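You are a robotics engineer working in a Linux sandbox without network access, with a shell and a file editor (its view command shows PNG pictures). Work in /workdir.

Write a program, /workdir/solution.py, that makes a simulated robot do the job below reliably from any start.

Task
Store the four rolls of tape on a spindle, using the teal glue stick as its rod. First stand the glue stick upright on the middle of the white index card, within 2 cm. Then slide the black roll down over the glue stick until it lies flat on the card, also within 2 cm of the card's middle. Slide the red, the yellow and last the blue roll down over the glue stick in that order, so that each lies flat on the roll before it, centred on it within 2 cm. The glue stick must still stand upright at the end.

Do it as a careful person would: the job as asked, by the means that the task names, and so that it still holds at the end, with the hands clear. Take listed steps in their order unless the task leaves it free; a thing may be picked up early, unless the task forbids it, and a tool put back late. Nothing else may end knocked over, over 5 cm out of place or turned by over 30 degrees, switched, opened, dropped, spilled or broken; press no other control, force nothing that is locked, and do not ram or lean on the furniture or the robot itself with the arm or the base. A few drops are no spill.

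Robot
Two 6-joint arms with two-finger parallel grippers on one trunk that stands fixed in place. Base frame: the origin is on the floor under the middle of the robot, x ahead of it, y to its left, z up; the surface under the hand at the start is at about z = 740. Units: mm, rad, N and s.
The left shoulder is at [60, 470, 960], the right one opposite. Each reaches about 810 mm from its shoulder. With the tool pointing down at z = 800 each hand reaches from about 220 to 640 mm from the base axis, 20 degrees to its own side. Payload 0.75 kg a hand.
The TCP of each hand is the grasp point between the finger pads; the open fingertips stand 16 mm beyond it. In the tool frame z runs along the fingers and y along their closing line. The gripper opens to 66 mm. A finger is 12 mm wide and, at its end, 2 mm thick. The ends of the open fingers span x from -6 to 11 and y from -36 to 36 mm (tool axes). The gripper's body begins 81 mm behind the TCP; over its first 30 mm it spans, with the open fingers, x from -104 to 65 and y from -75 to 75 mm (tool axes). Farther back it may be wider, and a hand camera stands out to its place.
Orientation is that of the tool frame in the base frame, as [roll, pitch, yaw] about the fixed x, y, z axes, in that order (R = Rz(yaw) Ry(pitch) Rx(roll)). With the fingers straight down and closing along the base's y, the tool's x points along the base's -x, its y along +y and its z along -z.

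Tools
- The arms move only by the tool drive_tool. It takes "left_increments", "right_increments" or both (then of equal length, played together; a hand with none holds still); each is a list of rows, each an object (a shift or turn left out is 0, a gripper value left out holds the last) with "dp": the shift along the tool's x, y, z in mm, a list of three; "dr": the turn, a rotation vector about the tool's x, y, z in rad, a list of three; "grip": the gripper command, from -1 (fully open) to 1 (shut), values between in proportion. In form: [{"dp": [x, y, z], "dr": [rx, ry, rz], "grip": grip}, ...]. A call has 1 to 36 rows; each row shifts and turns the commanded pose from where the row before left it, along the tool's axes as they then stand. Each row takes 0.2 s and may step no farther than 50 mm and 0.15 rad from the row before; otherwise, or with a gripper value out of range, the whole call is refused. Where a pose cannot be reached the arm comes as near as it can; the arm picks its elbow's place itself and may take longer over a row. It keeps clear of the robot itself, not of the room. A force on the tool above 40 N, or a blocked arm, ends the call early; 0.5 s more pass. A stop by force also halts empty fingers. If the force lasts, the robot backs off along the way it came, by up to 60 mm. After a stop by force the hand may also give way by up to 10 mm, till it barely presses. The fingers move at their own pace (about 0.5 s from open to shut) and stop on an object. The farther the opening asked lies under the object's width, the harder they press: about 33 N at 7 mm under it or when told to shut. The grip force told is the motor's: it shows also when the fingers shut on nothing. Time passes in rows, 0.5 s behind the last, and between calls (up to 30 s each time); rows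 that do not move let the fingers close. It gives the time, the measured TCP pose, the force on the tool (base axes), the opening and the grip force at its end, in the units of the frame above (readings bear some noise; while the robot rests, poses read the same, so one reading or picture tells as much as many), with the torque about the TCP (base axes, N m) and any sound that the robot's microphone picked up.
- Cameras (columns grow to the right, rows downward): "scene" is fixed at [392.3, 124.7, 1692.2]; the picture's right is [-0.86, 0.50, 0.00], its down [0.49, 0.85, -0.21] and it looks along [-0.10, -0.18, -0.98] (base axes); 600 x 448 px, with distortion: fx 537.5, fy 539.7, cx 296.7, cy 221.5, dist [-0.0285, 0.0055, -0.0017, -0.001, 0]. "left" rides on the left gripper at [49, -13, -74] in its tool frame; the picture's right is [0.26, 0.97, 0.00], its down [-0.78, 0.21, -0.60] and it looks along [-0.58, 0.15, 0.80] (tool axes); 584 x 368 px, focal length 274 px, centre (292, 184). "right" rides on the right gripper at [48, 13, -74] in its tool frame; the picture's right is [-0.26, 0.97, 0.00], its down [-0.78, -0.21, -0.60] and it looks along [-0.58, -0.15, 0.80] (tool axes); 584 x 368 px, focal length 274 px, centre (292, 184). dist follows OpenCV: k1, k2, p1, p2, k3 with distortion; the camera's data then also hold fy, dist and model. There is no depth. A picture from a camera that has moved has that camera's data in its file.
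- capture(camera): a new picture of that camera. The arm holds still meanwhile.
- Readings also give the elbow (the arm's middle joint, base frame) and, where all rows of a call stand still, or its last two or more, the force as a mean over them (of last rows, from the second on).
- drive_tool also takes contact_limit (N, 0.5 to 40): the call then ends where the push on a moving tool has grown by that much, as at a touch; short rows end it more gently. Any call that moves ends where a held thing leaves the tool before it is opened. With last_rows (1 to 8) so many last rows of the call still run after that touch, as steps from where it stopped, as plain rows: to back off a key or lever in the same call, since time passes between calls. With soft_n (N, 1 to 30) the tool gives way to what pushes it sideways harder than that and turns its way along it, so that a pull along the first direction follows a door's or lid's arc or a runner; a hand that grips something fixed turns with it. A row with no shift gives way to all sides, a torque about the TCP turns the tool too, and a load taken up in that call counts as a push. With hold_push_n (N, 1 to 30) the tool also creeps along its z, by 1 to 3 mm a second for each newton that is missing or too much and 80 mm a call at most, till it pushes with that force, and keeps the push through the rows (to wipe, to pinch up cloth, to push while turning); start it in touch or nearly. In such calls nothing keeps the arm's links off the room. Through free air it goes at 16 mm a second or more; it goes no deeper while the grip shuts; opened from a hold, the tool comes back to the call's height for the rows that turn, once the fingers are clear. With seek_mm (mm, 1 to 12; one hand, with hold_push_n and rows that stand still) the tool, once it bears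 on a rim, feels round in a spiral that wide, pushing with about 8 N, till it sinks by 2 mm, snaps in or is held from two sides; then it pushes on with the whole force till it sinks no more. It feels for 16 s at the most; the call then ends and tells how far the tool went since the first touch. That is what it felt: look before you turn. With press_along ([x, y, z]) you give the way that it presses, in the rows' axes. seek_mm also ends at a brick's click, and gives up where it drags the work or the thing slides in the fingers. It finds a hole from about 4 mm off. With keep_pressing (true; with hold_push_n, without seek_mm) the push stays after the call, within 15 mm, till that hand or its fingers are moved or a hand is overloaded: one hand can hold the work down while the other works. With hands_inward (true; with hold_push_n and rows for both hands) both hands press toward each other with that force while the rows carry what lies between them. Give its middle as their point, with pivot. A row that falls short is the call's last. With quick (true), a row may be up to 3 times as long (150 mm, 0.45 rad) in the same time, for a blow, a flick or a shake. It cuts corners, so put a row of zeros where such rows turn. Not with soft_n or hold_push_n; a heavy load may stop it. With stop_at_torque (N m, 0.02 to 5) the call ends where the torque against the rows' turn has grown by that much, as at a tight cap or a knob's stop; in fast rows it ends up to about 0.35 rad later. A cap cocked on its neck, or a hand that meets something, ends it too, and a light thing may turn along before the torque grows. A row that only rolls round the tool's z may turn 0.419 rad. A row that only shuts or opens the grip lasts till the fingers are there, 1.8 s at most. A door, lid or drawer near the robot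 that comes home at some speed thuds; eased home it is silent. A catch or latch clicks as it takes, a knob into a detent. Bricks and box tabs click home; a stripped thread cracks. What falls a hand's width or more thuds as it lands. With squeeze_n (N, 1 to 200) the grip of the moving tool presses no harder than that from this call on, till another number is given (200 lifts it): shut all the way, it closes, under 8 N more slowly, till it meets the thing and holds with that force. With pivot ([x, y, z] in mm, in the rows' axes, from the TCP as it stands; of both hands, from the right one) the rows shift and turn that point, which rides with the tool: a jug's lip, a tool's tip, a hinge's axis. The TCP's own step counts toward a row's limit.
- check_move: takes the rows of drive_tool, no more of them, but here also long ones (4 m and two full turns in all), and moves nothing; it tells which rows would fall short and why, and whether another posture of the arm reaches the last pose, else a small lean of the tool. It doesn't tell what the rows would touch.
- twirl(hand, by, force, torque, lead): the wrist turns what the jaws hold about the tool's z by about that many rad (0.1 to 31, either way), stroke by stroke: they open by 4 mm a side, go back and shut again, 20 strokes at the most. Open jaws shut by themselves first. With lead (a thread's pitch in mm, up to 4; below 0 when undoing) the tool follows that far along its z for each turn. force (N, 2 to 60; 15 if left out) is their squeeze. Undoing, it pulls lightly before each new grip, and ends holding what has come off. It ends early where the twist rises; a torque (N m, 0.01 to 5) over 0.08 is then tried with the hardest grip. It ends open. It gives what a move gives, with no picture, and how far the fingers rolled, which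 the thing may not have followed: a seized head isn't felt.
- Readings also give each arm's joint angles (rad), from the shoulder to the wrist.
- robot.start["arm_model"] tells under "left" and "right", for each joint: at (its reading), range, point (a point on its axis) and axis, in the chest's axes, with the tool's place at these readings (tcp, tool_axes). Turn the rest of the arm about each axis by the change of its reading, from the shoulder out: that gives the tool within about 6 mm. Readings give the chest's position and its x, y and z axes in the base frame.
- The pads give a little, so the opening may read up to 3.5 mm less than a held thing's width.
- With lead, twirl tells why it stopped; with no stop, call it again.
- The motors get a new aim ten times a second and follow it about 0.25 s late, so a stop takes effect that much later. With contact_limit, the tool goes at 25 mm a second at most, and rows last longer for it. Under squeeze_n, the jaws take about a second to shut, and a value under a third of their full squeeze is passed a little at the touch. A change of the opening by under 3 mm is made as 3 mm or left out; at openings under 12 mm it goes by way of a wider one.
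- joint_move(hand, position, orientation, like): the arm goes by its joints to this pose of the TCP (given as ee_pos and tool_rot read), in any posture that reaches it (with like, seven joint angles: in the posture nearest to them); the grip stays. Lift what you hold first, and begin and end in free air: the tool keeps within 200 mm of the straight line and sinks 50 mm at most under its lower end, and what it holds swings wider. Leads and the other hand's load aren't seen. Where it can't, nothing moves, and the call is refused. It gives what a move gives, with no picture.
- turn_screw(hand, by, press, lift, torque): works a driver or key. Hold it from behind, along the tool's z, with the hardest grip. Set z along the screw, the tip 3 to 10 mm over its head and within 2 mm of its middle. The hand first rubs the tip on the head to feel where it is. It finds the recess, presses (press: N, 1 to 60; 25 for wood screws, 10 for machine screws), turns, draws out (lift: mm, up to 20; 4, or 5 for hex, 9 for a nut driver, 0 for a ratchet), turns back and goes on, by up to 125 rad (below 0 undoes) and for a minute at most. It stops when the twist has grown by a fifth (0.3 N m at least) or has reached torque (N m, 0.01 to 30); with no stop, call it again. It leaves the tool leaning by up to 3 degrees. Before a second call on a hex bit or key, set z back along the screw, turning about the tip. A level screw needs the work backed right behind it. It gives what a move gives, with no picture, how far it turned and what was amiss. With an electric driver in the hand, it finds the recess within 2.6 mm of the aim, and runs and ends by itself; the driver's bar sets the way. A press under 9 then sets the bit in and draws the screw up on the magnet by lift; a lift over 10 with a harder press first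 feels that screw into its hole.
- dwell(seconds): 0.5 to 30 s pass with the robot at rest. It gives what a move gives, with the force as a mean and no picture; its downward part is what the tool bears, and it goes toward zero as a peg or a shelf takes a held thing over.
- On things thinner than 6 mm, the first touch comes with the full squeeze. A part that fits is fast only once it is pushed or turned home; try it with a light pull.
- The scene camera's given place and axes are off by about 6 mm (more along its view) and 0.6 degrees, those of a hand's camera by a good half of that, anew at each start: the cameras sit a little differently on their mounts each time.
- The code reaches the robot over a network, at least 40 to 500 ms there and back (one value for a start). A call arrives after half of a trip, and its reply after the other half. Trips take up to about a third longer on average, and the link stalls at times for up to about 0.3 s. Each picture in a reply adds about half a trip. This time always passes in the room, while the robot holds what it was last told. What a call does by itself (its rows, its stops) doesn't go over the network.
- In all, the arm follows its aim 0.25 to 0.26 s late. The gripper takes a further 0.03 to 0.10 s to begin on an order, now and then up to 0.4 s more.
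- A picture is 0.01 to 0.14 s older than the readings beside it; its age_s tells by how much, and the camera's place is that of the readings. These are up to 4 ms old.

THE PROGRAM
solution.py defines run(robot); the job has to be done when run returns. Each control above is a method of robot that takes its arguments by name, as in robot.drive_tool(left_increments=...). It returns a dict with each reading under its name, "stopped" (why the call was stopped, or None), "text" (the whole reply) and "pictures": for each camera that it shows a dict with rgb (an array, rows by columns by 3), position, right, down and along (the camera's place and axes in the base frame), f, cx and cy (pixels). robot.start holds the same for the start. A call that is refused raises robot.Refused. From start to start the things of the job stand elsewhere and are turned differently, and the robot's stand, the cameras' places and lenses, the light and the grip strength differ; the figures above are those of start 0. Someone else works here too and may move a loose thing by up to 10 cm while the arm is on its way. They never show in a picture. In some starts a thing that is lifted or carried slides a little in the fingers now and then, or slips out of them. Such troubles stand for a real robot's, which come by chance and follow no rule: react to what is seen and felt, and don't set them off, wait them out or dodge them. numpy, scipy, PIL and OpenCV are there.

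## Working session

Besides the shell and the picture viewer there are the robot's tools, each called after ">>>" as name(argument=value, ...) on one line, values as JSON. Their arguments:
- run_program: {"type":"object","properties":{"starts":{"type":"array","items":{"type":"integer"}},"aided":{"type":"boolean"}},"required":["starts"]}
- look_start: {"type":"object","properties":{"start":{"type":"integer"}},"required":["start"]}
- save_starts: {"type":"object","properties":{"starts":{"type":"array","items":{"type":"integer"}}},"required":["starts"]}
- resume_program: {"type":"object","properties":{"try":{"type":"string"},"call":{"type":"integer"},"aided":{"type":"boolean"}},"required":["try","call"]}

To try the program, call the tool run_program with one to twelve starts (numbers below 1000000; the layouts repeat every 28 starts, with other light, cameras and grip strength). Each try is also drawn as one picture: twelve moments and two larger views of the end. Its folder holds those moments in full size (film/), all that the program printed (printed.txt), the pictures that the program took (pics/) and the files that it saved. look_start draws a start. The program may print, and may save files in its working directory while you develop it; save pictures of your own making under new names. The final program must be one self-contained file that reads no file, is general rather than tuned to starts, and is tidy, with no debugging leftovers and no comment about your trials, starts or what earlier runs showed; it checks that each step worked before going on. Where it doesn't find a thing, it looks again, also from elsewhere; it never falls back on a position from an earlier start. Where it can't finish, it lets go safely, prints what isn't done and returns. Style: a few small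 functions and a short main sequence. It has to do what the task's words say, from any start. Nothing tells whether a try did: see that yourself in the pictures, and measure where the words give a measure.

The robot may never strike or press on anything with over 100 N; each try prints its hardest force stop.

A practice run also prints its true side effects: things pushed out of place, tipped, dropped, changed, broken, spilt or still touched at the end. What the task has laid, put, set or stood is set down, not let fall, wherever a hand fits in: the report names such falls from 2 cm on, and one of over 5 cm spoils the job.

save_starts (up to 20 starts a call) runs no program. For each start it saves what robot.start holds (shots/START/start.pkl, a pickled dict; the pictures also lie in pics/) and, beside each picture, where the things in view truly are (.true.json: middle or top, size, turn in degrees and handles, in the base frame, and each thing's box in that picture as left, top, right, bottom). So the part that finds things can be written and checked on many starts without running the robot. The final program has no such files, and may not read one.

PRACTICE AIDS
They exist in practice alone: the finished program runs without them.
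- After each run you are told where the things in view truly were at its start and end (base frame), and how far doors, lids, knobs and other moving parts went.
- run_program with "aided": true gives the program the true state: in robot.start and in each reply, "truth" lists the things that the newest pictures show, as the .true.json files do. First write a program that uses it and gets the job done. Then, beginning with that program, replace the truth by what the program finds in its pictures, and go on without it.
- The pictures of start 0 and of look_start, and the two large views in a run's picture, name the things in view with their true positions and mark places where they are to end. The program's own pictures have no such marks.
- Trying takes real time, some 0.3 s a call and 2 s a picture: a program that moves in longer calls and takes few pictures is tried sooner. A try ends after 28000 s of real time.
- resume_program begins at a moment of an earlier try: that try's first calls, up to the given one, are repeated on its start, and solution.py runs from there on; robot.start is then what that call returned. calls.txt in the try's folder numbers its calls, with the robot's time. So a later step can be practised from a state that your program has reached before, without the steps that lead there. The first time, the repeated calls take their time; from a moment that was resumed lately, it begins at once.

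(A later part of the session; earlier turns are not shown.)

```bash
cd /workdir && ls && cat build.sh && wc -l src/*.py && cat src/a_head.py src/b_vision.py
```

```text
a1.py
a2.py
a3.py
a4.py
a5.py
a6.py
a7.py
a8.py
build.sh
core0.py
ed.py
keep.py
kin.py
lg.py
mont.py
mv.py
pics
pv.py
rep.py
runs
sab_roll.py
sab_stick.py
shots
show.py
solution.py
src
src_proto
start0
summ.py
t1.py
t10.py
t11.py
t12.py
t13.py
t2.py
t3.py
t4.py
t5.py
t6.py
t7.py
t8.py
t9.py
vis0.py
#!/bin/sh
cd /workdir
if [ "$1" = final ]; then cat src/[a-y]_*.py | grep -v '#DEV' > solution.py; else cat src/[a-z]_*.py > solution.py; fi
python3 -c "import ast;ast.parse(open('solution.py').read())" && wc -l solution.py
   99 src/a_head.py
  271 src/b_vision.py
  195 src/c_arm.py
   69 src/d_calib.py
  406 src/e_task.py
   21 src/z_dev.py
 1061 total
"""Stand the glue stick on the index card and slide four rolls of tape down over it.

The scene camera tells roughly where things are. Each arm is calibrated on the card, and its
own camera then guides every grasp and every fit. Poses are 4 x 4 matrices in mm; a thing's
pose has its origin in the middle of its underside and z along its own axis.
"""
from collections import namedtuple
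from contextlib import suppress
from functools import partial
from itertools import islice, product

import cv2
import numpy as np
from numpy.linalg import inv, norm
from scipy.ndimage import map_coordinates
from scipy.optimize import least_squares
from scipy.spatial.transform import Rotation

Thing = namedtuple("Thing", "name colour radius height pinch")

X, Y, Z = np.eye(3)
TABLE = 740.0
CARD_HALF = np.array([63.5, 38.1, 0.0])
LABEL_LOW, LABEL_HIGH, CAP_RIM = 10.0, 50.5, 94.5
ROLL_HEIGHT, HOLE_RADIUS, CORE_RADIUS = 19.0, 16.0, 17.9
TUB_TOP, TUB_RIM = TABLE + 130, 25.0
CARD = Thing("index card", "white", 74.0, 0.0, None)
STICK = Thing("glue stick", "teal", 12.3, 97.0, 41.0)  # pinched well below its cap, which pops off
ROLLS = [Thing(f"{colour} roll", colour, radius, ROLL_HEIGHT, 12.5) for colour, radius
         in [("black", 31.5), ("red", 31.5), ("yellow", 28.0), ("blue", 27.0)]]


class Setback(Exception):
    """A step did not work out."""


def require(condition, trouble):
    if not condition:
        raise Setback(trouble)


# ---------------------------------------------------------------- geometry

def turn(vector):
    return Rotation.from_rotvec(vector).as_matrix()


def pose(place=(0, 0, 0), axes=np.eye(3)):
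    result = np.eye(4)
    result[:3, :3], result[:3, 3] = axes, place
    return result


def place(frame):
    return frame[:3, 3]


def apply(frame, points):
    return points @ frame[:3, :3].T + place(frame)


def moved(frame, shift, spin=(0, 0, 0)):
    """The frame shifted, and turned about its own origin, in base axes."""
    return pose(place(frame) + shift, turn(spin) @ frame[:3, :3])


def lifted(frame, height):
    return moved(frame, (height - frame[2, 3]) * Z)


def gap(start, goal):
    """The shift and the turn that take start to goal."""
    spin = Rotation.from_matrix(goal[:3, :3] @ start[:3, :3].T).as_rotvec()
    return place(goal) - place(start), spin


def at_height(point, height):
    return np.array([point[0], point[1], height])


def apart(a, b):
    """Level distance between two points."""
    return norm((a - b)[..., :2], axis=-1)


def lean(frame):
    """Angle between a thing's axis and the vertical."""
    return np.arccos(np.clip(frame[2, 2], -1, 1))


def circle(radius, height=0.0, count=60):
    angles = np.arange(count) * 2 * np.pi / count
    return np.c_[radius * np.cos(angles), radius * np.sin(angles), np.full(count, height)]


def cylinder(radius, low, high):
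    return np.vstack([circle(radius, low), circle(radius, high)])


# ---------------------------------------------------------------- seeing

# A shape is a list of convex bodies; a colour channel drops by at least so much at each one's edge.
Body = namedtuple("Body", "corners channel drop")
Marks = namedtuple("Marks", "points pixels normals sought")

FINGER = np.array([[7.8, 33, 16], [-2.3, 33, 16], [7.7, 34.3, 16],
                   [-10.4, 34.8, -14], [15.5, 42.4, -14]])
FINGER_SHAPE = [Body(FINGER, "grey", -3), Body(FINGER * [1, -1, 1], "grey", -3)]
CARD_SHAPE = [Body(CARD_HALF * [[1, 1, 0], [1, -1, 0], [-1, -1, 0], [-1, 1, 0]], "white", 20)]
CORE_SHAPE = [Body(circle(HOLE_RADIUS, ROLL_HEIGHT), "white", -10),
              Body(circle(CORE_RADIUS, ROLL_HEIGHT), "white", 10)]
TOP_SHAPE = [Body(circle(STICK.radius, CAP_RIM), "teal", 4)]
STICK_SHAPE = [Body(cylinder(STICK.radius, LABEL_HIGH, CAP_RIM), "teal", 4),
               Body(cylinder(STICK.radius, LABEL_LOW, LABEL_HIGH), "white", 15),
               Body(cylinder(STICK.radius, 0, LABEL_LOW), "teal", 4)]
WORK_AREA, WORK_SPAN = pose([400.0, -40.0, TABLE]), (280, 480)


class View:
    """A picture, its colour channels and the pose of the camera that took it."""

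    def __init__(self, picture, camera=None):
        self.picture = picture
        self.camera = stated_camera(picture) if camera is None else camera
        rgb = cv2.GaussianBlur(picture["rgb"].astype(np.float32), (0, 0), 0.7)
        red, green, blue = rgb.transpose(2, 0, 1)
        white, level = rgb.min(axis=2), rgb.max(axis=2) + 20
        teal = np.maximum(np.minimum(green, blue) - red - np.maximum(blue - green - 15, 0), 0)
        self.channels = {
            "grey": rgb.mean(axis=2), "white": white, "light": np.log(white + 20),
            "teal": teal, "tealness": teal / level,
            "black": 1 - np.maximum((level - white) / 60, level / 190),
            "red": (red - np.maximum(green, blue)) / level,
            "yellow": (np.minimum(red, green) - blue) / level,
            "blue": (blue - np.maximum(red, green)) / level}

    def project(self, points, camera=None):
        local = apply(inv(self.camera if camera is None else camera), points)
        flat = local[..., :2] / np.maximum(local[..., 2:], 1)
        lens, square = self.picture, (flat ** 2).sum(axis=-1, keepdims=True)
        k1, k2 = lens.get("dist", (0, 0))[:2]
        flat = flat * (1 + k1 * square + k2 * square ** 2)
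        return flat * [lens["f"], lens.get("fy", lens["f"])] + [lens["cx"] - 0.5, lens["cy"] - 0.5]

    def ground(self, pixels, height):
        """Roughly where the pixels' rays meet a level plane."""
        lens, eye = self.picture, place(self.camera)
        flat = (pixels - [lens["cx"], lens["cy"]]) / lens["f"]
        rays = np.c_[flat, np.ones(len(flat))] @ self.camera[:3, :3].T
        return eye + rays * (height - eye[2]) / np.minimum(rays[:, 2:], -0.01)

    def far_from(self, frame):
        return norm(place(frame) - place(self.camera)) > 500

    def sample(self, channel, pixels):
        return map_coordinates(self.channels[channel], [pixels[..., 1], pixels[..., 0]],
                               order=1, cval=np.nan)


def stated_camera(picture):
    axes = np.column_stack([picture["right"], picture["down"], picture["along"]])
    return pose(picture["position"], Rotation.from_matrix(axes).as_matrix())


def outline(view, body, frame):
    """Points along a convex body's outline, with their pixels and outward normals."""
    corners = view.project(apply(frame, body))
    hull = cv2.convexHull(corners.astype(np.float32), returnPoints=False)[:, 0]
    hull = np.r_[hull, hull[0]]
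    sides = np.diff(corners[hull], axis=0)
    run = np.r_[0, np.cumsum(norm(sides, axis=1))]
    stops = (np.arange(72) + 0.5) / 72 * run[-1]
    points = np.column_stack([np.interp(stops, run, column) for column in body[hull].T])
    normals = sides[np.searchsorted(run, stops) - 1, ::-1] * [1, -1]
    return points, view.project(apply(frame, points)), normals / norm(normals, axis=1)[:, None]


def find_marks(view, shape, frame, reach, visible=None):
    """The edges in the picture within reach pixels of a shape's outline."""
    found, sought = [], 0
    steps = np.arange(-reach, reach + 0.01, 0.125)
    for corners, channel, least in shape:
        points, pixels, normals = outline(view, corners, frame)
        across = normals[:, None]
        line = pixels[:, None] + steps[:, None] * across
        drop = sum(view.sample(channel, line - wide * across)
                   - view.sample(channel, line + wide * across) for wide in (0.6, 1.1))
        shown = np.isfinite(drop[:, len(steps) // 2])
        if visible:
            shown &= visible(apply(frame, points))
        drop = np.nan_to_num(drop / (2 * least))
        best = drop.argmax(axis=1)
        good = shown & (drop.max(axis=1) > 1) & (np.abs(steps[best]) < reach)
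        found.append((points[good], line[np.arange(len(line)), best][good], normals[good]))
        sought += shown.sum()
    return Marks(*map(np.concatenate, zip(*found)), sought)


def misses(view, marks, frame, camera=None):
    """How many pixels each mark lies off the outline."""
    offsets = view.project(apply(frame, marks.points), camera) - marks.pixels
    return (offsets * marks.normals).sum(axis=1)


def tempered(errors, scale):
    """Residuals in which outliers count for little."""
    return np.sign(errors) * np.sqrt(np.log1p((errors / scale) ** 2))


def fit(view, shape, guess, slack, reach=8, visible=None):
    """Lay a shape's outline on the picture's edges; slack says how far it may shift and turn.

    Returns the pose and the share of the outline that the picture confirms.
    """
    def varied(change):
        return moved(guess, *(change * slack).reshape(2, 3))

    change = np.zeros(6)
    for span in (reach, max(reach // 2, 3), 3, 2):
        marks = find_marks(view, shape, varied(change), span, visible)
        change = least_squares(
            lambda c: np.r_[tempered(misses(view, marks, varied(c)), span / 3), c], change).x
    hits = (np.abs(misses(view, marks, varied(change))) < 1.3).sum()
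    return varied(change), hits / max(marks.sought, 12)


def grid_on(frame, span, height=0.0):
    """Points 1 mm apart in a plane across the frame's z."""
    x, y = np.mgrid[-span[0]:span[0], -span[1]:span[1]]
    return apply(frame, np.stack([x, y, np.full(x.shape, height)], axis=-1))


def shifted(plan, offset):
    return np.roll(plan, -np.round(offset[:2]).astype(int), (0, 1))


def contrast(plan, full, highs, *lows):
    """For each place in a plan view: how well it is higher at highs than at all lows (0 to 1)."""
    total = 0
    for high, *beside in zip(highs, *lows):
        step = shifted(plan, high) - np.max([shifted(plan, low) for low in beside], axis=0)
        total = total + np.fmin(np.fmax(step / full, 0), 1)
    return total / len(highs)


def coverage(mask, points):
    return np.mean([shifted(mask, point) for point in points], axis=0)


def best(options):
    """The option whose last entry is the highest."""
    return max(options, key=lambda option: option[-1])


def peak(grid, score):
    score = cv2.GaussianBlur(score, (0, 0), 0.7)
    return grid.reshape(-1, 3)[score.argmax()], score.max()


def find_card(view, near, span):
    grid = grid_on(pose(place(near)), span)
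    plan = view.sample("light", view.project(grid))
    rim = np.array([point for side in (-1, 1) for along in (-0.75, 0, 0.75)
                    for point in ([side, along, 0], [along, side, 0])])
    inside, outside = (rim * CARD_HALF + margin * np.trunc(rim) for margin in (-9, 9))
    options = []
    for angle in np.arange(0, np.pi, np.pi / 18):
        axes = turn(angle * Z)
        score = contrast(plan, 0.5, inside @ axes.T, outside @ axes.T)
        options.append((axes, *peak(grid, cv2.blur(score, (15, 15)))))
    axes, centre, score = best(options)
    far = view.far_from(near)
    slack = [10, 10, 0, 0, 0, 0.1] if far else [10, 10, 15, 0.1, 0.1, 0.1]
    card, share = fit(view, CARD_SHAPE, pose(centre, axes), slack, 6 if far else 16)
    if far: note("card", at=place(card), score=score, share=share)  #DEV
    return card if score > 0.6 and share > 0.6 else None


def find_roll(view, roll, near, span, least=0.55):
    """A roll is known by its white core in tape of its colour; the least share of it must show."""
    pixels = view.project(grid_on(near, span, ROLL_HEIGHT))
    plan, tinted = view.sample("light", pixels), view.sample(roll.colour, pixels) > 0.3
    hole, core, tape = (circle(radius, count=20) for radius in (12.5, 17, 22))
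    ring = contrast(plan, 0.25, core, hole, tape) * coverage(tinted, tape)
    centre, score = peak(grid_on(near, span), ring)
    found = pose(centre, near[:3, :3])
    if view.far_from(found):
        note("roll", c=roll.colour, at=place(found), score=score)  #DEV
        return found if score > least else None
    found, share = best(fit(view, CORE_SHAPE, guess, [6, 6, 6, 0.08, 0.08, 0], 10)
                        for guess in (found, near))
    note("roll", c=roll.colour, at=place(found), axis=np.degrees(found[:2, 2]), score=score, share=share)  #DEV
    return found if score > least and share > 0.45 else None


def find_standing_stick(view, near, span):
    """The stick is known by its top, as its glossy sides mirror what is around them."""
    upright = pose(place(near))
    pixels = view.project(grid_on(upright, span, CAP_RIM))
    plan, tinted = view.sample("teal", pixels), view.sample("tealness", pixels) > 0.15
    inside, outside = (circle(radius, count=20) for radius in (9, 16))
    disc = contrast(plan, 15, inside, outside) * coverage(tinted, inside)
    centre, score = peak(grid_on(upright, span), cv2.blur(disc, (5, 5)))
    stick, share = fit(view, TOP_SHAPE, pose(centre), [4, 4, 0, 0, 0, 0], 4 if view.far_from(near) else 8)
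    note("stick", at=place(stick), score=score, share=share)  #DEV
    return stick if score > 0.6 and share > 0.5 else None


def fit_stick(view, guess, slack, reach):
    """Fit the whole stick by the side that faces the camera."""
    def visible(points):
        local = apply(inv(guess), points)
        ray = apply(inv(guess), place(view.camera)) - local
        facing = (ray * local)[:, :2].sum(axis=1) > -0.3 * STICK.radius * apart(ray, 0)
        return facing | (local[:, 2] > CAP_RIM - 5)

    guess, _ = fit(view, STICK_SHAPE, guess, slack, reach, visible)
    return fit(view, STICK_SHAPE, guess, slack, 4, visible)


def lying_guesses(view, near, span):
    """Poses of the stick, either way round, along each teal patch of the cap's size."""
    if lean(near) > 1:
        yield near
    _, numbers = cv2.connectedComponents((view.channels["tealness"] > 0.15).astype(np.uint8))
    for number in 1 + np.flatnonzero(np.bincount(numbers.ravel())[1:] > 100):
        patch = view.ground(np.argwhere(numbers == number)[:, ::-1], TABLE + STICK.radius)
        spreads, axes = np.linalg.eigh(np.cov(patch.T))
        middle, (width, length) = patch.mean(axis=0), np.sqrt(12 * np.abs(spreads[1:]))
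        if 14 < width < 38 and 30 < length < 75 and (np.abs(middle - place(near))[:2] < span).all():
            for way in (axes[:, 2], -axes[:, 2]):
                foot = middle - (LABEL_HIGH + CAP_RIM) / 2 * way
                yield pose(foot, np.c_[-Z, np.cross(Z, way), way])


def find_lying_stick(view, near, span):
    options = [(None, 0.65)]
    for guess in lying_guesses(view, near, span):
        reach = 4 if view.far_from(guess) else 12
        stick, share = fit_stick(view, guess, [10, 10, 1, 0, 0, 0.2], reach)
        label = view.project(apply(stick, circle(STICK.radius, LABEL_HIGH - 12)))
        options.append((stick, share * np.isfinite(view.sample("grey", label)).mean()))
    return best(options)[0]


def find(view, thing, near=WORK_AREA, span=WORK_SPAN):
    """The pose of a thing within span mm of near, or None."""
    if thing in ROLLS:
        return find_roll(view, thing, near, span)
    if thing is CARD:
        return find_card(view, near, span)
    lying = find_lying_stick(view, near, span)
    return find_standing_stick(view, pose(at_height(place(near), TABLE)), span) if lying is None else lying


def find_tub(view):
    """The parts tub, known by its orange tray, as posts: rows of x, y, top and radius."""
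    grid = grid_on(pose([600, 0, TUB_TOP]), (300, 650))
    orange = (view.sample("red", view.project(grid)) > 0.45).astype(np.uint8)
    orange = cv2.morphologyEx(orange, cv2.MORPH_CLOSE, np.ones((9, 9)))
    _, labels, stats, _ = cv2.connectedComponentsWithStats(orange)
    if stats[1:, 4].max(initial=0) < 4000:
        return np.empty((0, 4))
    tray = grid[labels == 1 + stats[1:, 4].argmax()][:, :2]
    hull = cv2.convexHull(tray.astype(np.float32))[:, 0]
    spots = np.vstack([np.linspace(a, b, int(norm(b - a) / 15) + 1, endpoint=False)
                       for a, b in zip(hull, np.roll(hull, 1, axis=0))] + [tray[::700]])
    return np.c_[spots, np.tile([TUB_TOP, TUB_RIM], (len(spots), 1))]
```

```bash
cd /workdir && cat src/c_arm.py src/d_calib.py src/z_dev.py
```

```text
# ---------------------------------------------------------------- moving

JOINTS = [0, 1, 3, 4, 5, 6]
SAG = np.array([0, -7, 0, 0, 0, 0]) * 1e-3
FRICTION = np.array([2.3, 19, 6.5, 1.5, 2.5, 1.5]) * 1e-3
TRAVEL_HEIGHT = TABLE + 150
WRIST, REACH = -200 * Z, 580.0


class Arm:
    """An arm with its hand and camera.

    The readings are corrected by calibrated joint offsets, and each command leads the joints
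    by their sag and friction, which are learnt as the arm moves.
    """

    def __init__(self, robot, side):
        self.robot, self.side = robot, side
        model, chest = robot.start["arm_model"][side], np.array(robot.start["chest position"])
        self.axes = np.array([axis / norm(axis) for axis in np.array(model["axis"])[JOINTS]])
        self.pivots = np.array(model["point"])[JOINTS] + chest
        self.shoulder = self.pivots[1]
        self.rest = np.array(model["at"])[JOINTS]
        self.rest_tool = pose(model["tcp"] + chest,
                              Rotation.from_matrix(np.transpose(model["tool_axes"])).as_matrix())
        self.offsets, self.shift = np.zeros(6), np.zeros(3)
        self.sag, self.friction = SAG, FRICTION
        self.read(robot.start)
        self.command, self.first_joints = self.tool, self.joints
        self.mount = inv(self.tool) @ stated_camera(robot.start["pictures"][side])
        self.load = self.held = self.source = None

    def chain(self, joints):
        """The tool's pose and its Jacobian at these joint angles."""
        frame, axes, pivots = np.eye(4), [], []
        for axis, pivot, angle in zip(self.axes, self.pivots, joints - self.rest):
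            axes.append(frame[:3, :3] @ axis)
            pivots.append(apply(frame, pivot))
            spin = turn(axis * angle)
            frame = frame @ pose(pivot - spin @ pivot, spin)
        tool = frame @ self.rest_tool
        return tool, np.hstack([np.cross(axes, place(tool) - pivots), axes]).T

    def solve(self, goal, joints):
        for _ in range(30):
            tool, jacobian = self.chain(joints)
            step = np.linalg.lstsq(jacobian, np.concatenate(gap(tool, goal)), rcond=3e-5)[0]
            joints = joints + step / max(1, np.abs(step).max() / 0.4)
            if np.abs(step).max() < 1e-4:
                break
        return (joints + np.pi) % (2 * np.pi) - np.pi

    def joints_for(self, goal, near=(0, 0.5, 1.3, 0, 1.3, 0)):
        return self.solve(moved(goal, -self.shift), near + self.offsets) - self.offsets

    def tool_at(self, joints):
        return moved(self.chain(joints + self.offsets)[0], self.shift)

    def read(self, reply):
        def reading(name):
            return np.array(reply[f"{self.side}_{name}"])

        stated = pose(reading("ee_pos"), Rotation.from_euler("xyz", reading("tool_rot")).as_matrix())
        self.joints = self.solve(stated, reading("joint angles")[JOINTS])
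        self.tool = self.tool_at(self.joints)
        self.opening, self.push = reading("grip_width"), reading("ft_force")[2]

    def adopt(self, offsets, shift, mount):
        self.offsets, self.shift, self.mount = offsets, shift, mount
        self.tool = self.tool_at(self.joints)

    def look(self):
        picture = self.robot.capture(camera=self.side)["pictures"][self.side]
        note("look", side=self.side, picture=picture, tool=self.tool, mount=self.mount, joints=self.joints, opening=self.opening)  #DEV
        return View(picture, self.tool @ self.mount)

    def first_look(self):
        picture = self.robot.start["pictures"][self.side]
        return View(picture, self.tool_at(self.first_joints) @ self.mount)

    def stance(self, point, yaw=0.0, tilt=0.0):
        """Tool pose at a point: yaw from the line out of the shoulder, fingers tilted forward."""
        out = point - self.shoulder
        heading = turn((np.arctan2(out[1], out[0]) + yaw) * Z)
        return pose(point, heading @ turn((np.pi - tilt) * Y))

    def reaches(self, goal):
        """Whether the elbow stays bent: a stretched arm reads its friction as a great force."""
        return norm(apply(goal, WRIST) - self.shift - self.shoulder) < REACH

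    def drawn_in(self, goal):
        """The goal, brought toward the shoulder as far as the reach demands."""
        while not self.reaches(goal):
            goal = moved(goal, 0.005 * at_height(self.shoulder - place(goal), 0))
        return goal

    def rows(self, poses):
        steps = [gap(pose(), inv(a) @ b) for a, b in zip([self.command] + poses, poses)]
        return [{"dp": list(dp), "dr": list(dr)} for dp, dr in steps]

    def allows(self, *goals):
        """Whether the arm can take these poses in turn, wrist bent and clear of the robot."""
        inward = at_height(0.1 * (self.shoulder - place(goals[0])), TABLE + 210 - goals[0][2, 3])
        high = self.joints_for(moved(goals[0], inward))
        path = [(self.joints + high) / 2, high]
        path += [self.joints_for(moved(goal, -6 * X - 8 * Z)) for goal in goals]
        if any(joints[4] < 0.35 or np.abs(joints).max() > 2.85 for joints in path[2:]):
            return False
        rows = self.rows([self.chain(joints)[0] for joints in path])
        reply = self.robot.check_move(**{f"{self.side}_increments": rows})
        note("check", side=self.side, text=reply["text"])  #DEV
        return "short" not in reply["text"]

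    def drive(self, rows, **options):
        try:
            reply = self.robot.drive_tool(**{f"{self.side}_increments": rows}, **options)
        except self.robot.Refused as refusal:
            raise Setback(f"a move of the {self.side} arm was refused") from refusal
        self.read(reply)
        return reply

    def follow(self, path, learn=True):
        """Drive through joint angles that begin at the present ones."""
        way = np.clip(np.diff(path, axis=0) / 3e-4, -1, 1)
        lead = way * self.friction
        aims = [path[0] + 0.7 * lead[0], *(path[1:] + lead),
                *(path[-1] + share * lead[-1] for share in (1, 1, 0.3))]
        poses = [self.chain(aim + self.sag)[0] for aim in aims]
        for first in range(0, len(poses), 36):
            reply = self.drive(self.rows(poses[first:first + 36]))
            self.command = poses[first:first + 36][-1]
            note("move", side=self.side, tool=self.tool, goal=self.tool_at(path[-1]), push=self.push, opening=self.opening, joints=self.joints, sag=self.sag, friction=self.friction)  #DEV
            if reply["stopped"] or "out of reach" in reply["text"]:
                self.command, self.sag = self.chain(self.joints)[0], SAG
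                if reply["stopped"] or norm(gap(self.tool, self.tool_at(path[-1]))[0]) > 20:
                    raise Setback(f"the {self.side} arm was stopped on its way")
                return
        if learn and self.push > 20:
            self.sag = SAG
            raise Setback(f"the {self.side} hand met something")
        if learn:
            miss = np.clip(path[-1] - self.joints, -0.012, 0.012)
            self.sag = self.sag + 0.4 * miss
            self.friction = np.clip(self.friction + 0.15 * miss * way[-1], 0.4 * FRICTION, 2 * FRICTION)

    def move(self, goal, pace=25.0, learn=True):
        """Go in a straight line, by at most pace mm a row."""
        end, shift = self.joints_for(goal), place(goal) - place(self.tool)
        count = int(1.6 * max(norm(shift) / pace, norm(end - self.joints) / 0.09)) + 2
        path = [self.joints]
        for share in 0.5 - 0.5 * np.cos(np.linspace(0, np.pi, count + 1)[1:]):
            axes = self.tool_at(self.joints + share * (end - self.joints))[:3, :3]
            path.append(self.joints_for(pose(place(self.tool) + share * shift, axes), path[-1]))
        self.follow(np.array(path), learn)

    def trim(self, goal, within=0.7):
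        """Take out what a move has missed, sparing the stiff joints where that will do."""
        weights = np.array([1, 1, 0.4, 40, 40, 40])
        for patience in (1, 1, 1, 1, 1, 1.3, 1.3, 1.6, 1.6, 2, 2, 3):
            miss = np.concatenate(gap(self.tool, goal))
            if norm(miss[:3] * [1, 1, 0.3]) < within * patience:
                return
            jacobian = self.chain(self.joints + self.offsets)[1] * weights[:, None]
            used = np.abs(self.joints_for(goal) - self.joints) >= [0, 0.005, 0.005, 0.006, 0, 0.01]
            step = np.linalg.lstsq(jacobian * used, miss * weights, rcond=0.02)[0]
            self.follow(self.joints + np.outer([0, 0.5, 1], step / max(1, norm(step) / 0.08)))
        raise Setback(f"the {self.side} hand does not get to its place")

    def settle(self, goal, pace=25.0, within=0.7):
        if norm(gap(self.tool, goal)[0]) > 3 or norm(gap(self.tool, goal)[1]) > 0.02:
            self.move(goal, pace)
        self.trim(goal, within)

    def rise(self, height=TRAVEL_HEIGHT, pace=12.0):
        if self.tool[2, 3] < height - 10:
            self.move(lifted(self.tool, height), pace)

    def grip(self, opening, squeeze=200):
        self.drive([{"grip": 1 - opening / 33}, {}], squeeze_n=squeeze)
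        note("grip", side=self.side, tool=self.tool, push=self.push, opening=self.opening)  #DEV

    def holds(self):
        return self.load is not None and abs(self.opening + 1 - 2 * self.load.radius) < 5

    def release(self):
        self.load = None
        self.grip(66)

    def park(self):
        goal = self.stance(self.shoulder * [1, 1.04, 1] + [270, 0, 50])
        if norm(gap(self.tool, goal)[0]) > 40:
            self.rise()
            self.move(goal, 35)


# ---------------------------------------------------------------- calibrating

# Where to look at a spot from: height, distance back, yaw and tilt.
VANTAGES = [(220, 70, 0, 0), (145, 55, -0.9, 0), (145, 55, 0.9, 0), (145, 125, 0, 0.35),
            (145, 25, 0, -0.15), (220, 160, 0, 0.3), (160, 95, -0.6, 0.2), (160, 95, 0.6, 0.2)]


def looks_at(arm, spot):
    """Views of a spot on the table from one side after another."""
    for height, back, yaw, tilt in VANTAGES:
        goal = arm.stance(at_height(spot, TABLE + height), yaw, tilt)
        goal = moved(goal, back * np.cross(Z, goal[:3, 1]))
        if arm.reaches(goal) and arm.allows(goal):
            arm.move(goal)
            yield arm.look()


def finger_marks(arm, views):
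    """Find the open fingers in the mean of several pictures: the camera's mount and their edges."""
    def near_tip(points):
        return apply(inv(fingers), points)[:, 2] > -9

    rgb = np.mean([view.picture["rgb"] for view in views], axis=0)
    view = View({**views[0].picture, "rgb": rgb}, arm.mount)
    fingers = pose()
    points, _, normals = map(np.vstack, zip(*(outline(view, body.corners, fingers) for body in FINGER_SHAPE)))
    shifts = np.mgrid[-12:12.1:0.75, -12:12.1:0.75, -14:14.1:1].reshape(3, -1).T
    pixels = view.project(points + shifts[:, None])
    rise = view.sample("grey", pixels + 2 * normals) - view.sample("grey", pixels - 2 * normals)
    fingers = pose(shifts[np.nansum(rise.clip(-12, 12)[:, near_tip(points)], axis=1).argmax()])
    fingers, share = fit(view, FINGER_SHAPE, fingers, [3, 3, 3, 0.006, 0.006, 0.006], 4, near_tip)
    note("fingers", side=arm.side, share=share, shift=place(fingers))  #DEV
    require(share > 0.6, f"the {arm.side} camera does not show its fingers")
    return inv(fingers) @ arm.mount, find_marks(view, FINGER_SHAPE, fingers, 2, near_tip)


def card_marks(arm, card):
    """Joint angles, view and card edges of each look that shows the card."""
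    for view in looks_at(arm, place(card)):
        seen = find_card(view, card, (130, 130))
        if seen is not None:
            seen = seen if seen[:3, 0] @ card[:3, 0] > 0 else seen @ pose(axes=turn(np.pi * Z))
            yield arm.joints, view, find_marks(view, CARD_SHAPE, seen, 2)


def calibrate(arm, card):
    """Fit the arm's joint offsets and its camera's mount to looks at the card and the fingers."""
    def unpack(change):
        offsets, shift, slip, spin, yaw = np.split(change * slack, [6, 9, 12, 15])
        return offsets, shift, moved(mount, slip, spin), moved(card, 0, yaw * Z)

    def errors(change):
        offsets, shift, camera, target = unpack(change)
        return np.concatenate([misses(looks[0][1], fingers, pose(), camera)] + [
            misses(view, marks, target, moved(arm.chain(joints + offsets)[0], shift) @ camera)
            for joints, view, marks in looks])

    looks = list(islice(card_marks(arm, card), 6))
    require(len(looks) >= 3, f"the {arm.side} camera does not find the card")
    mount, fingers = finger_marks(arm, [view for _, view, _ in looks])
    slack = np.r_[0.02, 0.015, 0.015, 0.08, 0.03, 0.03, [15] * 3, [3] * 3, [0.006] * 3, 0.02]
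    change = np.zeros(len(slack))
    for loss in ("soft_l1", "cauchy"):
        change = least_squares(lambda c: np.r_[errors(c), c], change, loss=loss).x
    note("calib", side=arm.side, n=len(looks), offs=np.degrees((change * slack)[:6]), rest=(change * slack)[6:12], mount=place(unpack(change)[2]), err=np.percentile(np.abs(errors(change)), [50, 90, 99]))  #DEV
    require(np.percentile(np.abs(errors(change)), 75) < 1.2, "the looks at the card disagree")
    return unpack(change)[:3]




LOG = []
def note(kind, **k): LOG.append((kind, k))
_run = run
def run(robot):
    import pickle, traceback
    class Spy:
        start = robot.start; Refused = robot.Refused; n = 0
        def __getattr__(s, name):
            def f(**k):
                Spy.n += 1
                r = getattr(robot, name)(**k)
                t = [l for l in r['text'].split('\n') if not l.startswith(('left_', 'right_', 'time', 'chest', 'taken')) and 'stops so far' not in l and 'joints allow' not in l]
                note('call', n=Spy.n, name=name, t=r.get('time_s'), text=t if name != 'check_move' else [], stopped=r.get('stopped'), truth=r.get('truth') if name == 'capture' else None)
                if k.get('camera') == 'scene': note('scene', picture=r['pictures']['scene'])
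                return r
            return f
    try: _run(Spy())
    except Exception: print(traceback.format_exc()[-400:])
    finally: pickle.dump(LOG, open('log.pkl', 'wb'))
```

```bash
cd /workdir && cat src/e_task.py
```

```text
# ---------------------------------------------------------------- knowing the table

LOOKOUTS = [(x, y, yaw) for x, y in [(340, 90), (340, 320)] for yaw in (0, -1.7, 1.7)]


class Bench:
    """The two arms, the tub, the things' poses as last seen, and the grasps tried so far."""

    def __init__(self, robot):
        self.robot, self.arms = robot, [Arm(robot, side) for side in ("right", "left")]
        self.tub, self.poses, self.tried = np.empty((0, 4)), {}, []

    def use(self, chosen):
        """Get the arms but the chosen one out of the way."""
        for arm in self.arms:
            if arm is not chosen:
                arm.park()
        return chosen

    def between(self, one, other):
        return apart(place(self.poses[one]), place(self.poses[other]))

    def times_tried(self, tool):
        gaps = [gap(tool, earlier) for earlier in self.tried]
        return sum(norm(shift) < 15 and norm(spin) < 0.3 for shift, spin in gaps)

    def overview(self):
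        self.use(None)
        return View(self.robot.capture(camera="scene")["pictures"]["scene"])

    def views(self):
        """The scene camera's view with the arms out of the way, then each hand's from all round."""
        yield self.overview()
        for arm in self.arms:
            for x, y, yaw in LOOKOUTS:
                arm.move(arm.stance(np.array([x, y * np.sign(arm.shoulder[1]), TABLE + 230]), yaw))
                yield arm.look()
            yield self.overview()

    def survey(self, needed, others=()):
        """Find things afresh; look from elsewhere as long as a needed one is missing."""
        self.poses = {}
        for view in self.views():
            for thing in {*needed, *others} - set(self.poses):
                found = find(view, thing)
                if found is not None:
                    self.poses[thing] = found
            missing = [thing.name for thing in needed if thing not in self.poses]
            if not missing:
                return
        raise Setback(f"the {missing[0]} is not to be seen")

    def posts(self, but):
        """What stands in the way, as rows of x, y, top and radius."""
        rows = [self.tub]
        for thing, frame in self.poses.items():
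            if thing not in (CARD, *but):
                for share in (0, 0.5, 1):
                    x, y, z = apply(frame, share * thing.height * Z)
                    rows.append([x, y, z + thing.radius * np.sin(lean(frame)), thing.radius])
        return np.vstack(rows)

    def free_spot(self, thing, sideways=0):
        """A clear place off the card, as near as may be to a wished one in front of the robot."""
        spots = grid_on(pose([340, 0, TABLE]), (80, 260))[::10, ::10].reshape(-1, 3)
        posts = np.vstack([self.posts([thing]), [*place(self.poses[CARD]), CARD.radius - 20]])
        room = apart(spots[:, None], posts[:, :3]) - posts[:, 3] - 0.4 * (posts[:, 2] - TABLE)
        cost = 5 * np.maximum(70 - room.min(axis=1), 0) + apart(spots, 310 * X + sideways * Y)
        return pose(spots[cost.argmin()])


# ---------------------------------------------------------------- planning a grasp

Plan = namedtuple("Plan", "arm grasp start end target")

PINCH = np.array([2.5, 0.0, 10.0])
TILTS = (0, 0.1, -0.1, 0.2, -0.2, 0.3, 0.45)
TILTS_IF_LYING = (0.92, 1.05, 1.3, 1.57, 1.8, 2.05, -1.1, -1.35, -1.57, -1.8, -2.05)
HAND_SLICES = [((-6, 11), 36, 16), ((-14, 18), 44, -14), ((-30, 32), 56, -52), ((35, 65), 28, -64),
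               ((-28, 28), 75, -81), ((-105, -70), 36, -86), ((-122, 40), 40, -110)]
HAND = np.vstack([np.mgrid[back:front:5j, -side:side:9j, z:z:1j].reshape(3, -1).T
                  for (back, front), side, z in HAND_SLICES])


def clearance(tool, posts):
    """The room between the open hand and the posts; none if the hand is too near the table."""
    points = apply(tool, HAND)
    if (points[:, 2] < TABLE + 0.12 * (16 - HAND[:, 2])).any():
        return 0
    beside = apart(points[:, None], posts[:, :3]) - posts[:, 3]
    return np.maximum(beside, points[:, 2:] - posts[:, 2]).min(initial=100)


def stances(arm, frame, grasp, posts):
    """The cost and the tool pose of each way to have this grasp on a thing at frame."""
    straight = arm.stance(place(frame))[:3, 1]
    for spin in np.arange(0, 2 * np.pi, np.pi / 12):
        tool = frame @ pose(axes=turn(spin * Z)) @ grasp
        yaw = np.arccos(np.clip(tool[:3, 1] @ straight, -1, 1))
        if yaw < 2.8 and arm.reaches(tool) and arm.reaches(lifted(tool, TRAVEL_HEIGHT)):
            room = clearance(tool, posts)
            if room > 0:
                yield max(0, 24 - room) ** 2 / 50 + 0.4 * yaw, tool


def plan_carry(bench, thing, source, target):
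    """The roomiest and straightest way to take a thing to target in one grasp, or None."""
    def allowed(arm, tool):
        key = arm.side, tool.tobytes()
        if key not in known:
            known[key] = bench.use(arm).allows(backed(moved(tool, 20 * Z), 100), tool)
        return known[key]

    options, known = [], {}
    for arm, tilt in product(bench.arms, TILTS_IF_LYING if lean(source) > 1 else TILTS):
        grasp = pose(thing.pinch * Z, turn((np.pi - tilt) * Y)) @ pose(-PINCH)
        effort = 5 * abs(tilt) + apart(place(source), arm.shoulder) / 1000
        starts = [(cost + 2 * bench.times_tried(tool), tool)
                  for cost, tool in stances(arm, source, grasp, bench.posts([thing]))]
        for start, end in product(starts, stances(arm, target, grasp, bench.posts([thing, STICK]))):
            options.append((effort + start[0] + end[0], Plan(arm, grasp, start[1], end[1], target)))
    for cost, plan in sorted(options, key=lambda option: option[0]):
        if allowed(plan.arm, plan.start) and allowed(plan.arm, plan.end):
            note("plan", thing=thing.name, side=plan.arm.side, cost=cost, tilt=np.degrees(np.arctan2(plan.grasp[0, 2], -plan.grasp[2, 2])), checks=len(known), clear=clearance(plan.start, bench.posts([thing])), q0=plan.arm.joints_for(plan.start), q1=plan.arm.joints_for(plan.end))  #DEV
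            return plan
    return None


def plan_stopover(bench, thing, target):
    """A way to take a thing to a free spot from which it can go on to target."""
    source, attitudes = bench.poses[thing], [pose()]
    if lean(source) > 1:
        laid = pose([-thing.height / 2, 0, thing.radius], turn(np.pi / 2 * Y))
        attitudes += [pose(axes=turn(eighth * np.pi / 4 * Z)) @ laid for eighth in range(8)]
    for sideways, attitude in product((0, 220, -220), attitudes):
        stop = bench.free_spot(thing, sideways) @ attitude
        plan = plan_carry(bench, thing, source, stop)
        if plan and plan_carry(bench, thing, stop, target):
            return plan
    raise Setback(f"the {thing.name} is out of reach")


def backed(tool, distance):
    """The tool drawn back so that what was between its fingers stays in view."""
    return tool @ pose(distance * (0.3 * X - Z))


def holding(tool, held, frame):
    """The tool pose, near the given one, at which a thing held like that is at frame."""
    tool = moved(tool, 0, np.cross((tool @ held)[:3, 2], frame[:3, 2]))
    return moved(tool, place(frame) - place(tool @ held))


# ---------------------------------------------------------------- handling

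OVER_ROLLS, OVER_STICK = 45.0, 140.0


def home_in(bench, thing, plan):
    """Bring the open fingers down round a thing, look by look. False if it has been moved."""
    def goal():
        return holding(plan.start, inv(plan.grasp), bench.poses[thing])

    arm, planned = plan.arm, bench.poses[thing]
    clear = 11 + (thing.radius if lean(planned) > 1 else thing.height - thing.pinch)
    play = min(0.45 * (33 - thing.radius), 1.5)
    for back, pace, within in [(100, 25, 10), (25, 14, 4), (0, 10, play)]:
        for _ in range(3):
            before = bench.poses[thing]
            above = backed(moved(goal(), clear * Z), back)
            arm.settle(arm.drawn_in(above) if back else above, pace, within)
            seen = find(arm.look(), thing, before, (140, 140))
            require(seen is not None, f"the {thing.name} is no longer where it was")
            bench.poses[thing] = seen
            if apart(place(seen), place(planned)) > 15:
                return False
            if apart(place(seen), place(before)) < 2 * within:
                break
    arm.settle(goal(), clear / 5, 1.0)
    return True


def regard(arm):
    """Look how the thing sits in the fingers now, as it may have slid. Returns the view."""
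    require(arm.holds(), f"the {arm.load.name} is not in the fingers")
    view, expected = arm.look(), arm.tool @ arm.held
    if arm.load is STICK:
        seen, share = fit_stick(view, expected, [6, 6, 6, 0.1, 0.1, 0.1], 24)
        note("heldstick", share=share)  #DEV
        seen = seen if share > 0.3 else None
    else:
        seen = find_roll(view, arm.load, expected, (40, 40), least=0.05)
    require(seen is not None, f"the {arm.load.name} sits badly in the fingers")
    arm.held = inv(arm.tool) @ seen
    note("held", at=place(arm.held), axis=np.degrees(arm.held[:2, 2]))  #DEV
    return view


def pick_up(bench, thing, target):
    """Grasp a thing so that it can go to target, by way of a free spot if need be."""
    for _ in range(5):
        plan = (plan_carry(bench, thing, bench.poses[thing], target)
                or plan_stopover(bench, thing, target))
        bench.tried.append(plan.start)
        arm = bench.use(plan.arm)
        arm.rise()
        if home_in(bench, thing, plan):
            arm.grip(0, 25 if thing is STICK else 200)
            arm.load, arm.held = thing, inv(arm.tool) @ bench.poses[thing]
            arm.source = arm.tool, bench.poses[thing]
            regard(arm)
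            if plan.target is target:
                return plan
            deliver(bench, plan)
    raise Setback(f"the {thing.name} could not be grasped")


def carry(arm, tool, target, height):
    """Lift the held thing and take it to a height over target. Returns the view from there."""
    goal = holding(tool, arm.held, moved(target, height * Z))
    arm.rise(min(goal[2, 3], TRAVEL_HEIGHT))
    arm.settle(arm.drawn_in(goal), within=4)
    return regard(arm)


def lower(arm, tool, target, lift, pace, within):
    """Bring the held thing to lift mm over target, allowing for a slide on the way."""
    arm.move(holding(tool, arm.held, moved(target, lift * Z)), pace)
    regard(arm)
    arm.settle(holding(tool, arm.held, moved(target, lift * Z)), pace, within)


def set_down(arm, target):
    """Lower the held thing to target in stages, and let go of it once it rests there."""
    tool, height = arm.tool, (arm.tool @ arm.held)[2, 3] - target[2, 3]
    for lift in np.linspace(height, 9, int(abs(height) / 50) + 2)[1:]:
        lower(arm, tool, target, lift, 6, 1.5)
    lower(arm, tool, target, 0, 3, 1.0)
    arm.move(holding(tool, arm.held, moved(target, -3 * Z)), 3, learn=False)
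    arm.release()
    arm.rise(pace=7)


def deliver(bench, plan):
    """Take the held thing to the plan's target: the stick over the rolls, a roll over the stick."""
    thing = plan.arm.load
    carry(plan.arm, plan.end, plan.target, OVER_ROLLS if thing is STICK else OVER_STICK)
    set_down(plan.arm, plan.target)
    bench.poses[thing] = plan.target


def sight_stick(arm, tool, stick):
    """Carry the held roll to either side of the stick and cross the lines of sight to its top."""
    top = apply(stick, CAP_RIM * Z)
    rows, sums = [0.4 * Z], [0.4 * top[2]]
    spots = [moved(stick, side * at_height(tool[:3, 1], 0) - 60 * at_height(tool[:3, 2], 0))
             for side in (-75, 75)]
    for spot in sorted(spots, key=lambda spot: apart(place(spot), place(arm.tool))):
        view = carry(arm, tool, spot, OVER_STICK)
        seen = find_standing_stick(view, stick, (45, 45))
        if seen is not None:
            ray = apply(seen, CAP_RIM * Z) - place(view.camera)
            across = np.eye(3) - np.outer(ray, ray) / (ray @ ray)
            rows, sums = [*rows, *across], [*sums, *across @ place(view.camera)]
    top = np.linalg.lstsq(rows, sums, rcond=None)[0]
    require(len(rows) > 1 and apart(top, place(stick)) < 12, "the glue stick has been moved")
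    note("sight", n=len(rows) // 3, at=top - CAP_RIM * Z)  #DEV
    return pose(top - CAP_RIM * Z)


def thread(arm, tool, stick):
    """Slip the held roll over the stick's top. Returns the stick as it then shows in the hole."""
    arm.settle(holding(tool, arm.held, moved(stick, (STICK.height + 28) * Z)), 15, 3)
    for _ in range(3):
        arm.settle(holding(tool, arm.held, moved(stick, (STICK.height + 6) * Z)), 5)
        regard(arm)
        if apart(place(arm.tool @ arm.held), place(stick)) < 1.5:
            arm.settle(holding(tool, arm.held, moved(stick, (CAP_RIM - ROLL_HEIGHT) * Z)), 4, 1.5)
            stick = find_standing_stick(regard(arm), stick, (25, 25))
            if stick is not None: note("entry", off=(place(stick) - place(arm.tool @ arm.held))[:2])  #DEV
            require(stick is not None, "the glue stick does not show in the roll's hole")
            return stick
    raise Setback(f"the {arm.load.name} does not line up with the glue stick")


def put_back(arm):
    """Return the held thing to where it was picked up."""
    with suppress(Setback):
        regard(arm)
    home = holding(arm.source[0], arm.held, arm.source[1])
    if norm(gap(arm.tool, home)[0]) > 15:
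        arm.rise(TRAVEL_HEIGHT + 10, 6)
        arm.move(lifted(home, arm.tool[2, 3]))
        arm.move(moved(home, 20 * Z), 10)
        with suppress(Setback):
            arm.move(home, 4, learn=False)


def let_go(arm):
    """After a setback: put a held thing back, open the fingers and rise."""
    for _ in range(3):
        with suppress(Setback):
            if arm.holds():
                put_back(arm)
            break
    with suppress(Setback):
        arm.release()
        arm.rise(pace=7)


# ---------------------------------------------------------------- the job

def get_ready(bench):
    """Calibrate both arms on the card, and find the tub that the hands must keep clear of."""
    bench.survey([CARD])
    for arm in bench.arms:
        card = bench.poses[CARD]
        calibration = calibrate(bench.use(arm), card)
        bench.survey([CARD])
        require(apart(place(card), place(bench.poses[CARD])) < 5, "the card was moved meanwhile")
        arm.adopt(*calibration)
    views = [bench.overview()] + [arm.first_look() for arm in bench.arms]
    bench.tub = np.vstack([find_tub(view) for view in views])
    note("tub", n=len(bench.tub), lo=bench.tub.min(axis=0, initial=1e4)[:2])  #DEV


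def make_room(bench, middle):
    """Move aside any roll that lies where the stack is to be."""
    for roll in ROLLS:
        if roll in bench.poses and apart(place(bench.poses[roll]), middle) < roll.radius + 40:
            deliver(bench, pick_up(bench, roll, bench.free_spot(roll)))


def stick_stands(bench):
    return lean(bench.poses[STICK]) < 0.1 and bench.between(STICK, CARD) < 12


def stand_stick(bench):
    """Stand the stick on the card's middle, unless it has got there already."""
    bench.survey([CARD, STICK], ROLLS)
    if not stick_stands(bench):
        middle = at_height(place(bench.poses[CARD]), TABLE)
        make_room(bench, middle)
        deliver(bench, pick_up(bench, STICK, pose(middle)))
        bench.survey([CARD, STICK])
        require(stick_stands(bench), "the glue stick does not stand on the card's middle")


def tops_stack(bench, level):
    """Whether a close look shows this level's roll flat at its height round the upright stick."""
    stick = bench.poses[STICK]
    seat = pose(at_height(place(stick), TABLE + level * ROLL_HEIGHT))
    arm = bench.use(min(bench.arms, key=lambda arm: apart(place(arm.tool), place(stick))))
    for view in islice(looks_at(arm, place(stick)), 3):
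        roll = find_roll(view, ROLLS[level], seat, (40, 40), least=0.08)
        top = find_standing_stick(view, stick, (40, 40))
        if roll is None or top is None or apart(place(top), place(roll)) > 9:
            continue
        if abs(roll[2, 3] - seat[2, 3]) < 9 and lean(roll) < 0.2:
            return True
    return False


def stack_roll(bench, level):
    """Slide a roll down over the stick, unless it has got there already."""
    roll = ROLLS[level]
    bench.survey([CARD, STICK], ROLLS[level:])
    if roll not in bench.poses or bench.between(roll, STICK) < 40:
        if tops_stack(bench, level):
            return
        bench.survey([CARD, STICK, roll], ROLLS[level:])
    if level == 0 and not stick_stands(bench):
        stand_stick(bench)
        bench.survey([CARD, STICK, roll], ROLLS)
    stick = bench.poses[STICK]
    plan = pick_up(bench, roll, pose(at_height(place(stick), TABLE)))
    stick = thread(plan.arm, plan.end, sight_stick(plan.arm, plan.end, stick))
    set_down(plan.arm, moved(stick, level * ROLL_HEIGHT * Z))
    require(tops_stack(bench, level), f"the {roll.name} does not lie flat round the glue stick")


def persist(bench, step):
    """Try a step several times. Returns None once it has worked, else the last trouble."""
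    for _ in range(6):
        try:
            return step(bench)
        except (Setback, bench.robot.Refused) as setback:
            trouble = str(setback)
            note("setback", text=trouble); print("setback:", trouble)  #DEV
            for arm in bench.arms:
                let_go(arm)
    return trouble


def run(robot):
    bench = Bench(robot)
    steps = [("find the card", get_ready), ("stand the glue stick on the card", stand_stick)]
    steps += [(f"slide the {roll.name} on", partial(stack_roll, level=level))
              for level, roll in enumerate(ROLLS)]
    for done, (_, step) in enumerate(steps):
        trouble = persist(bench, step)
        if trouble:
            print(f"Stopped, as {trouble}. Not done:", "; ".join(name for name, _ in steps[done:]))
            break
    with suppress(Setback):
        bench.overview()
```

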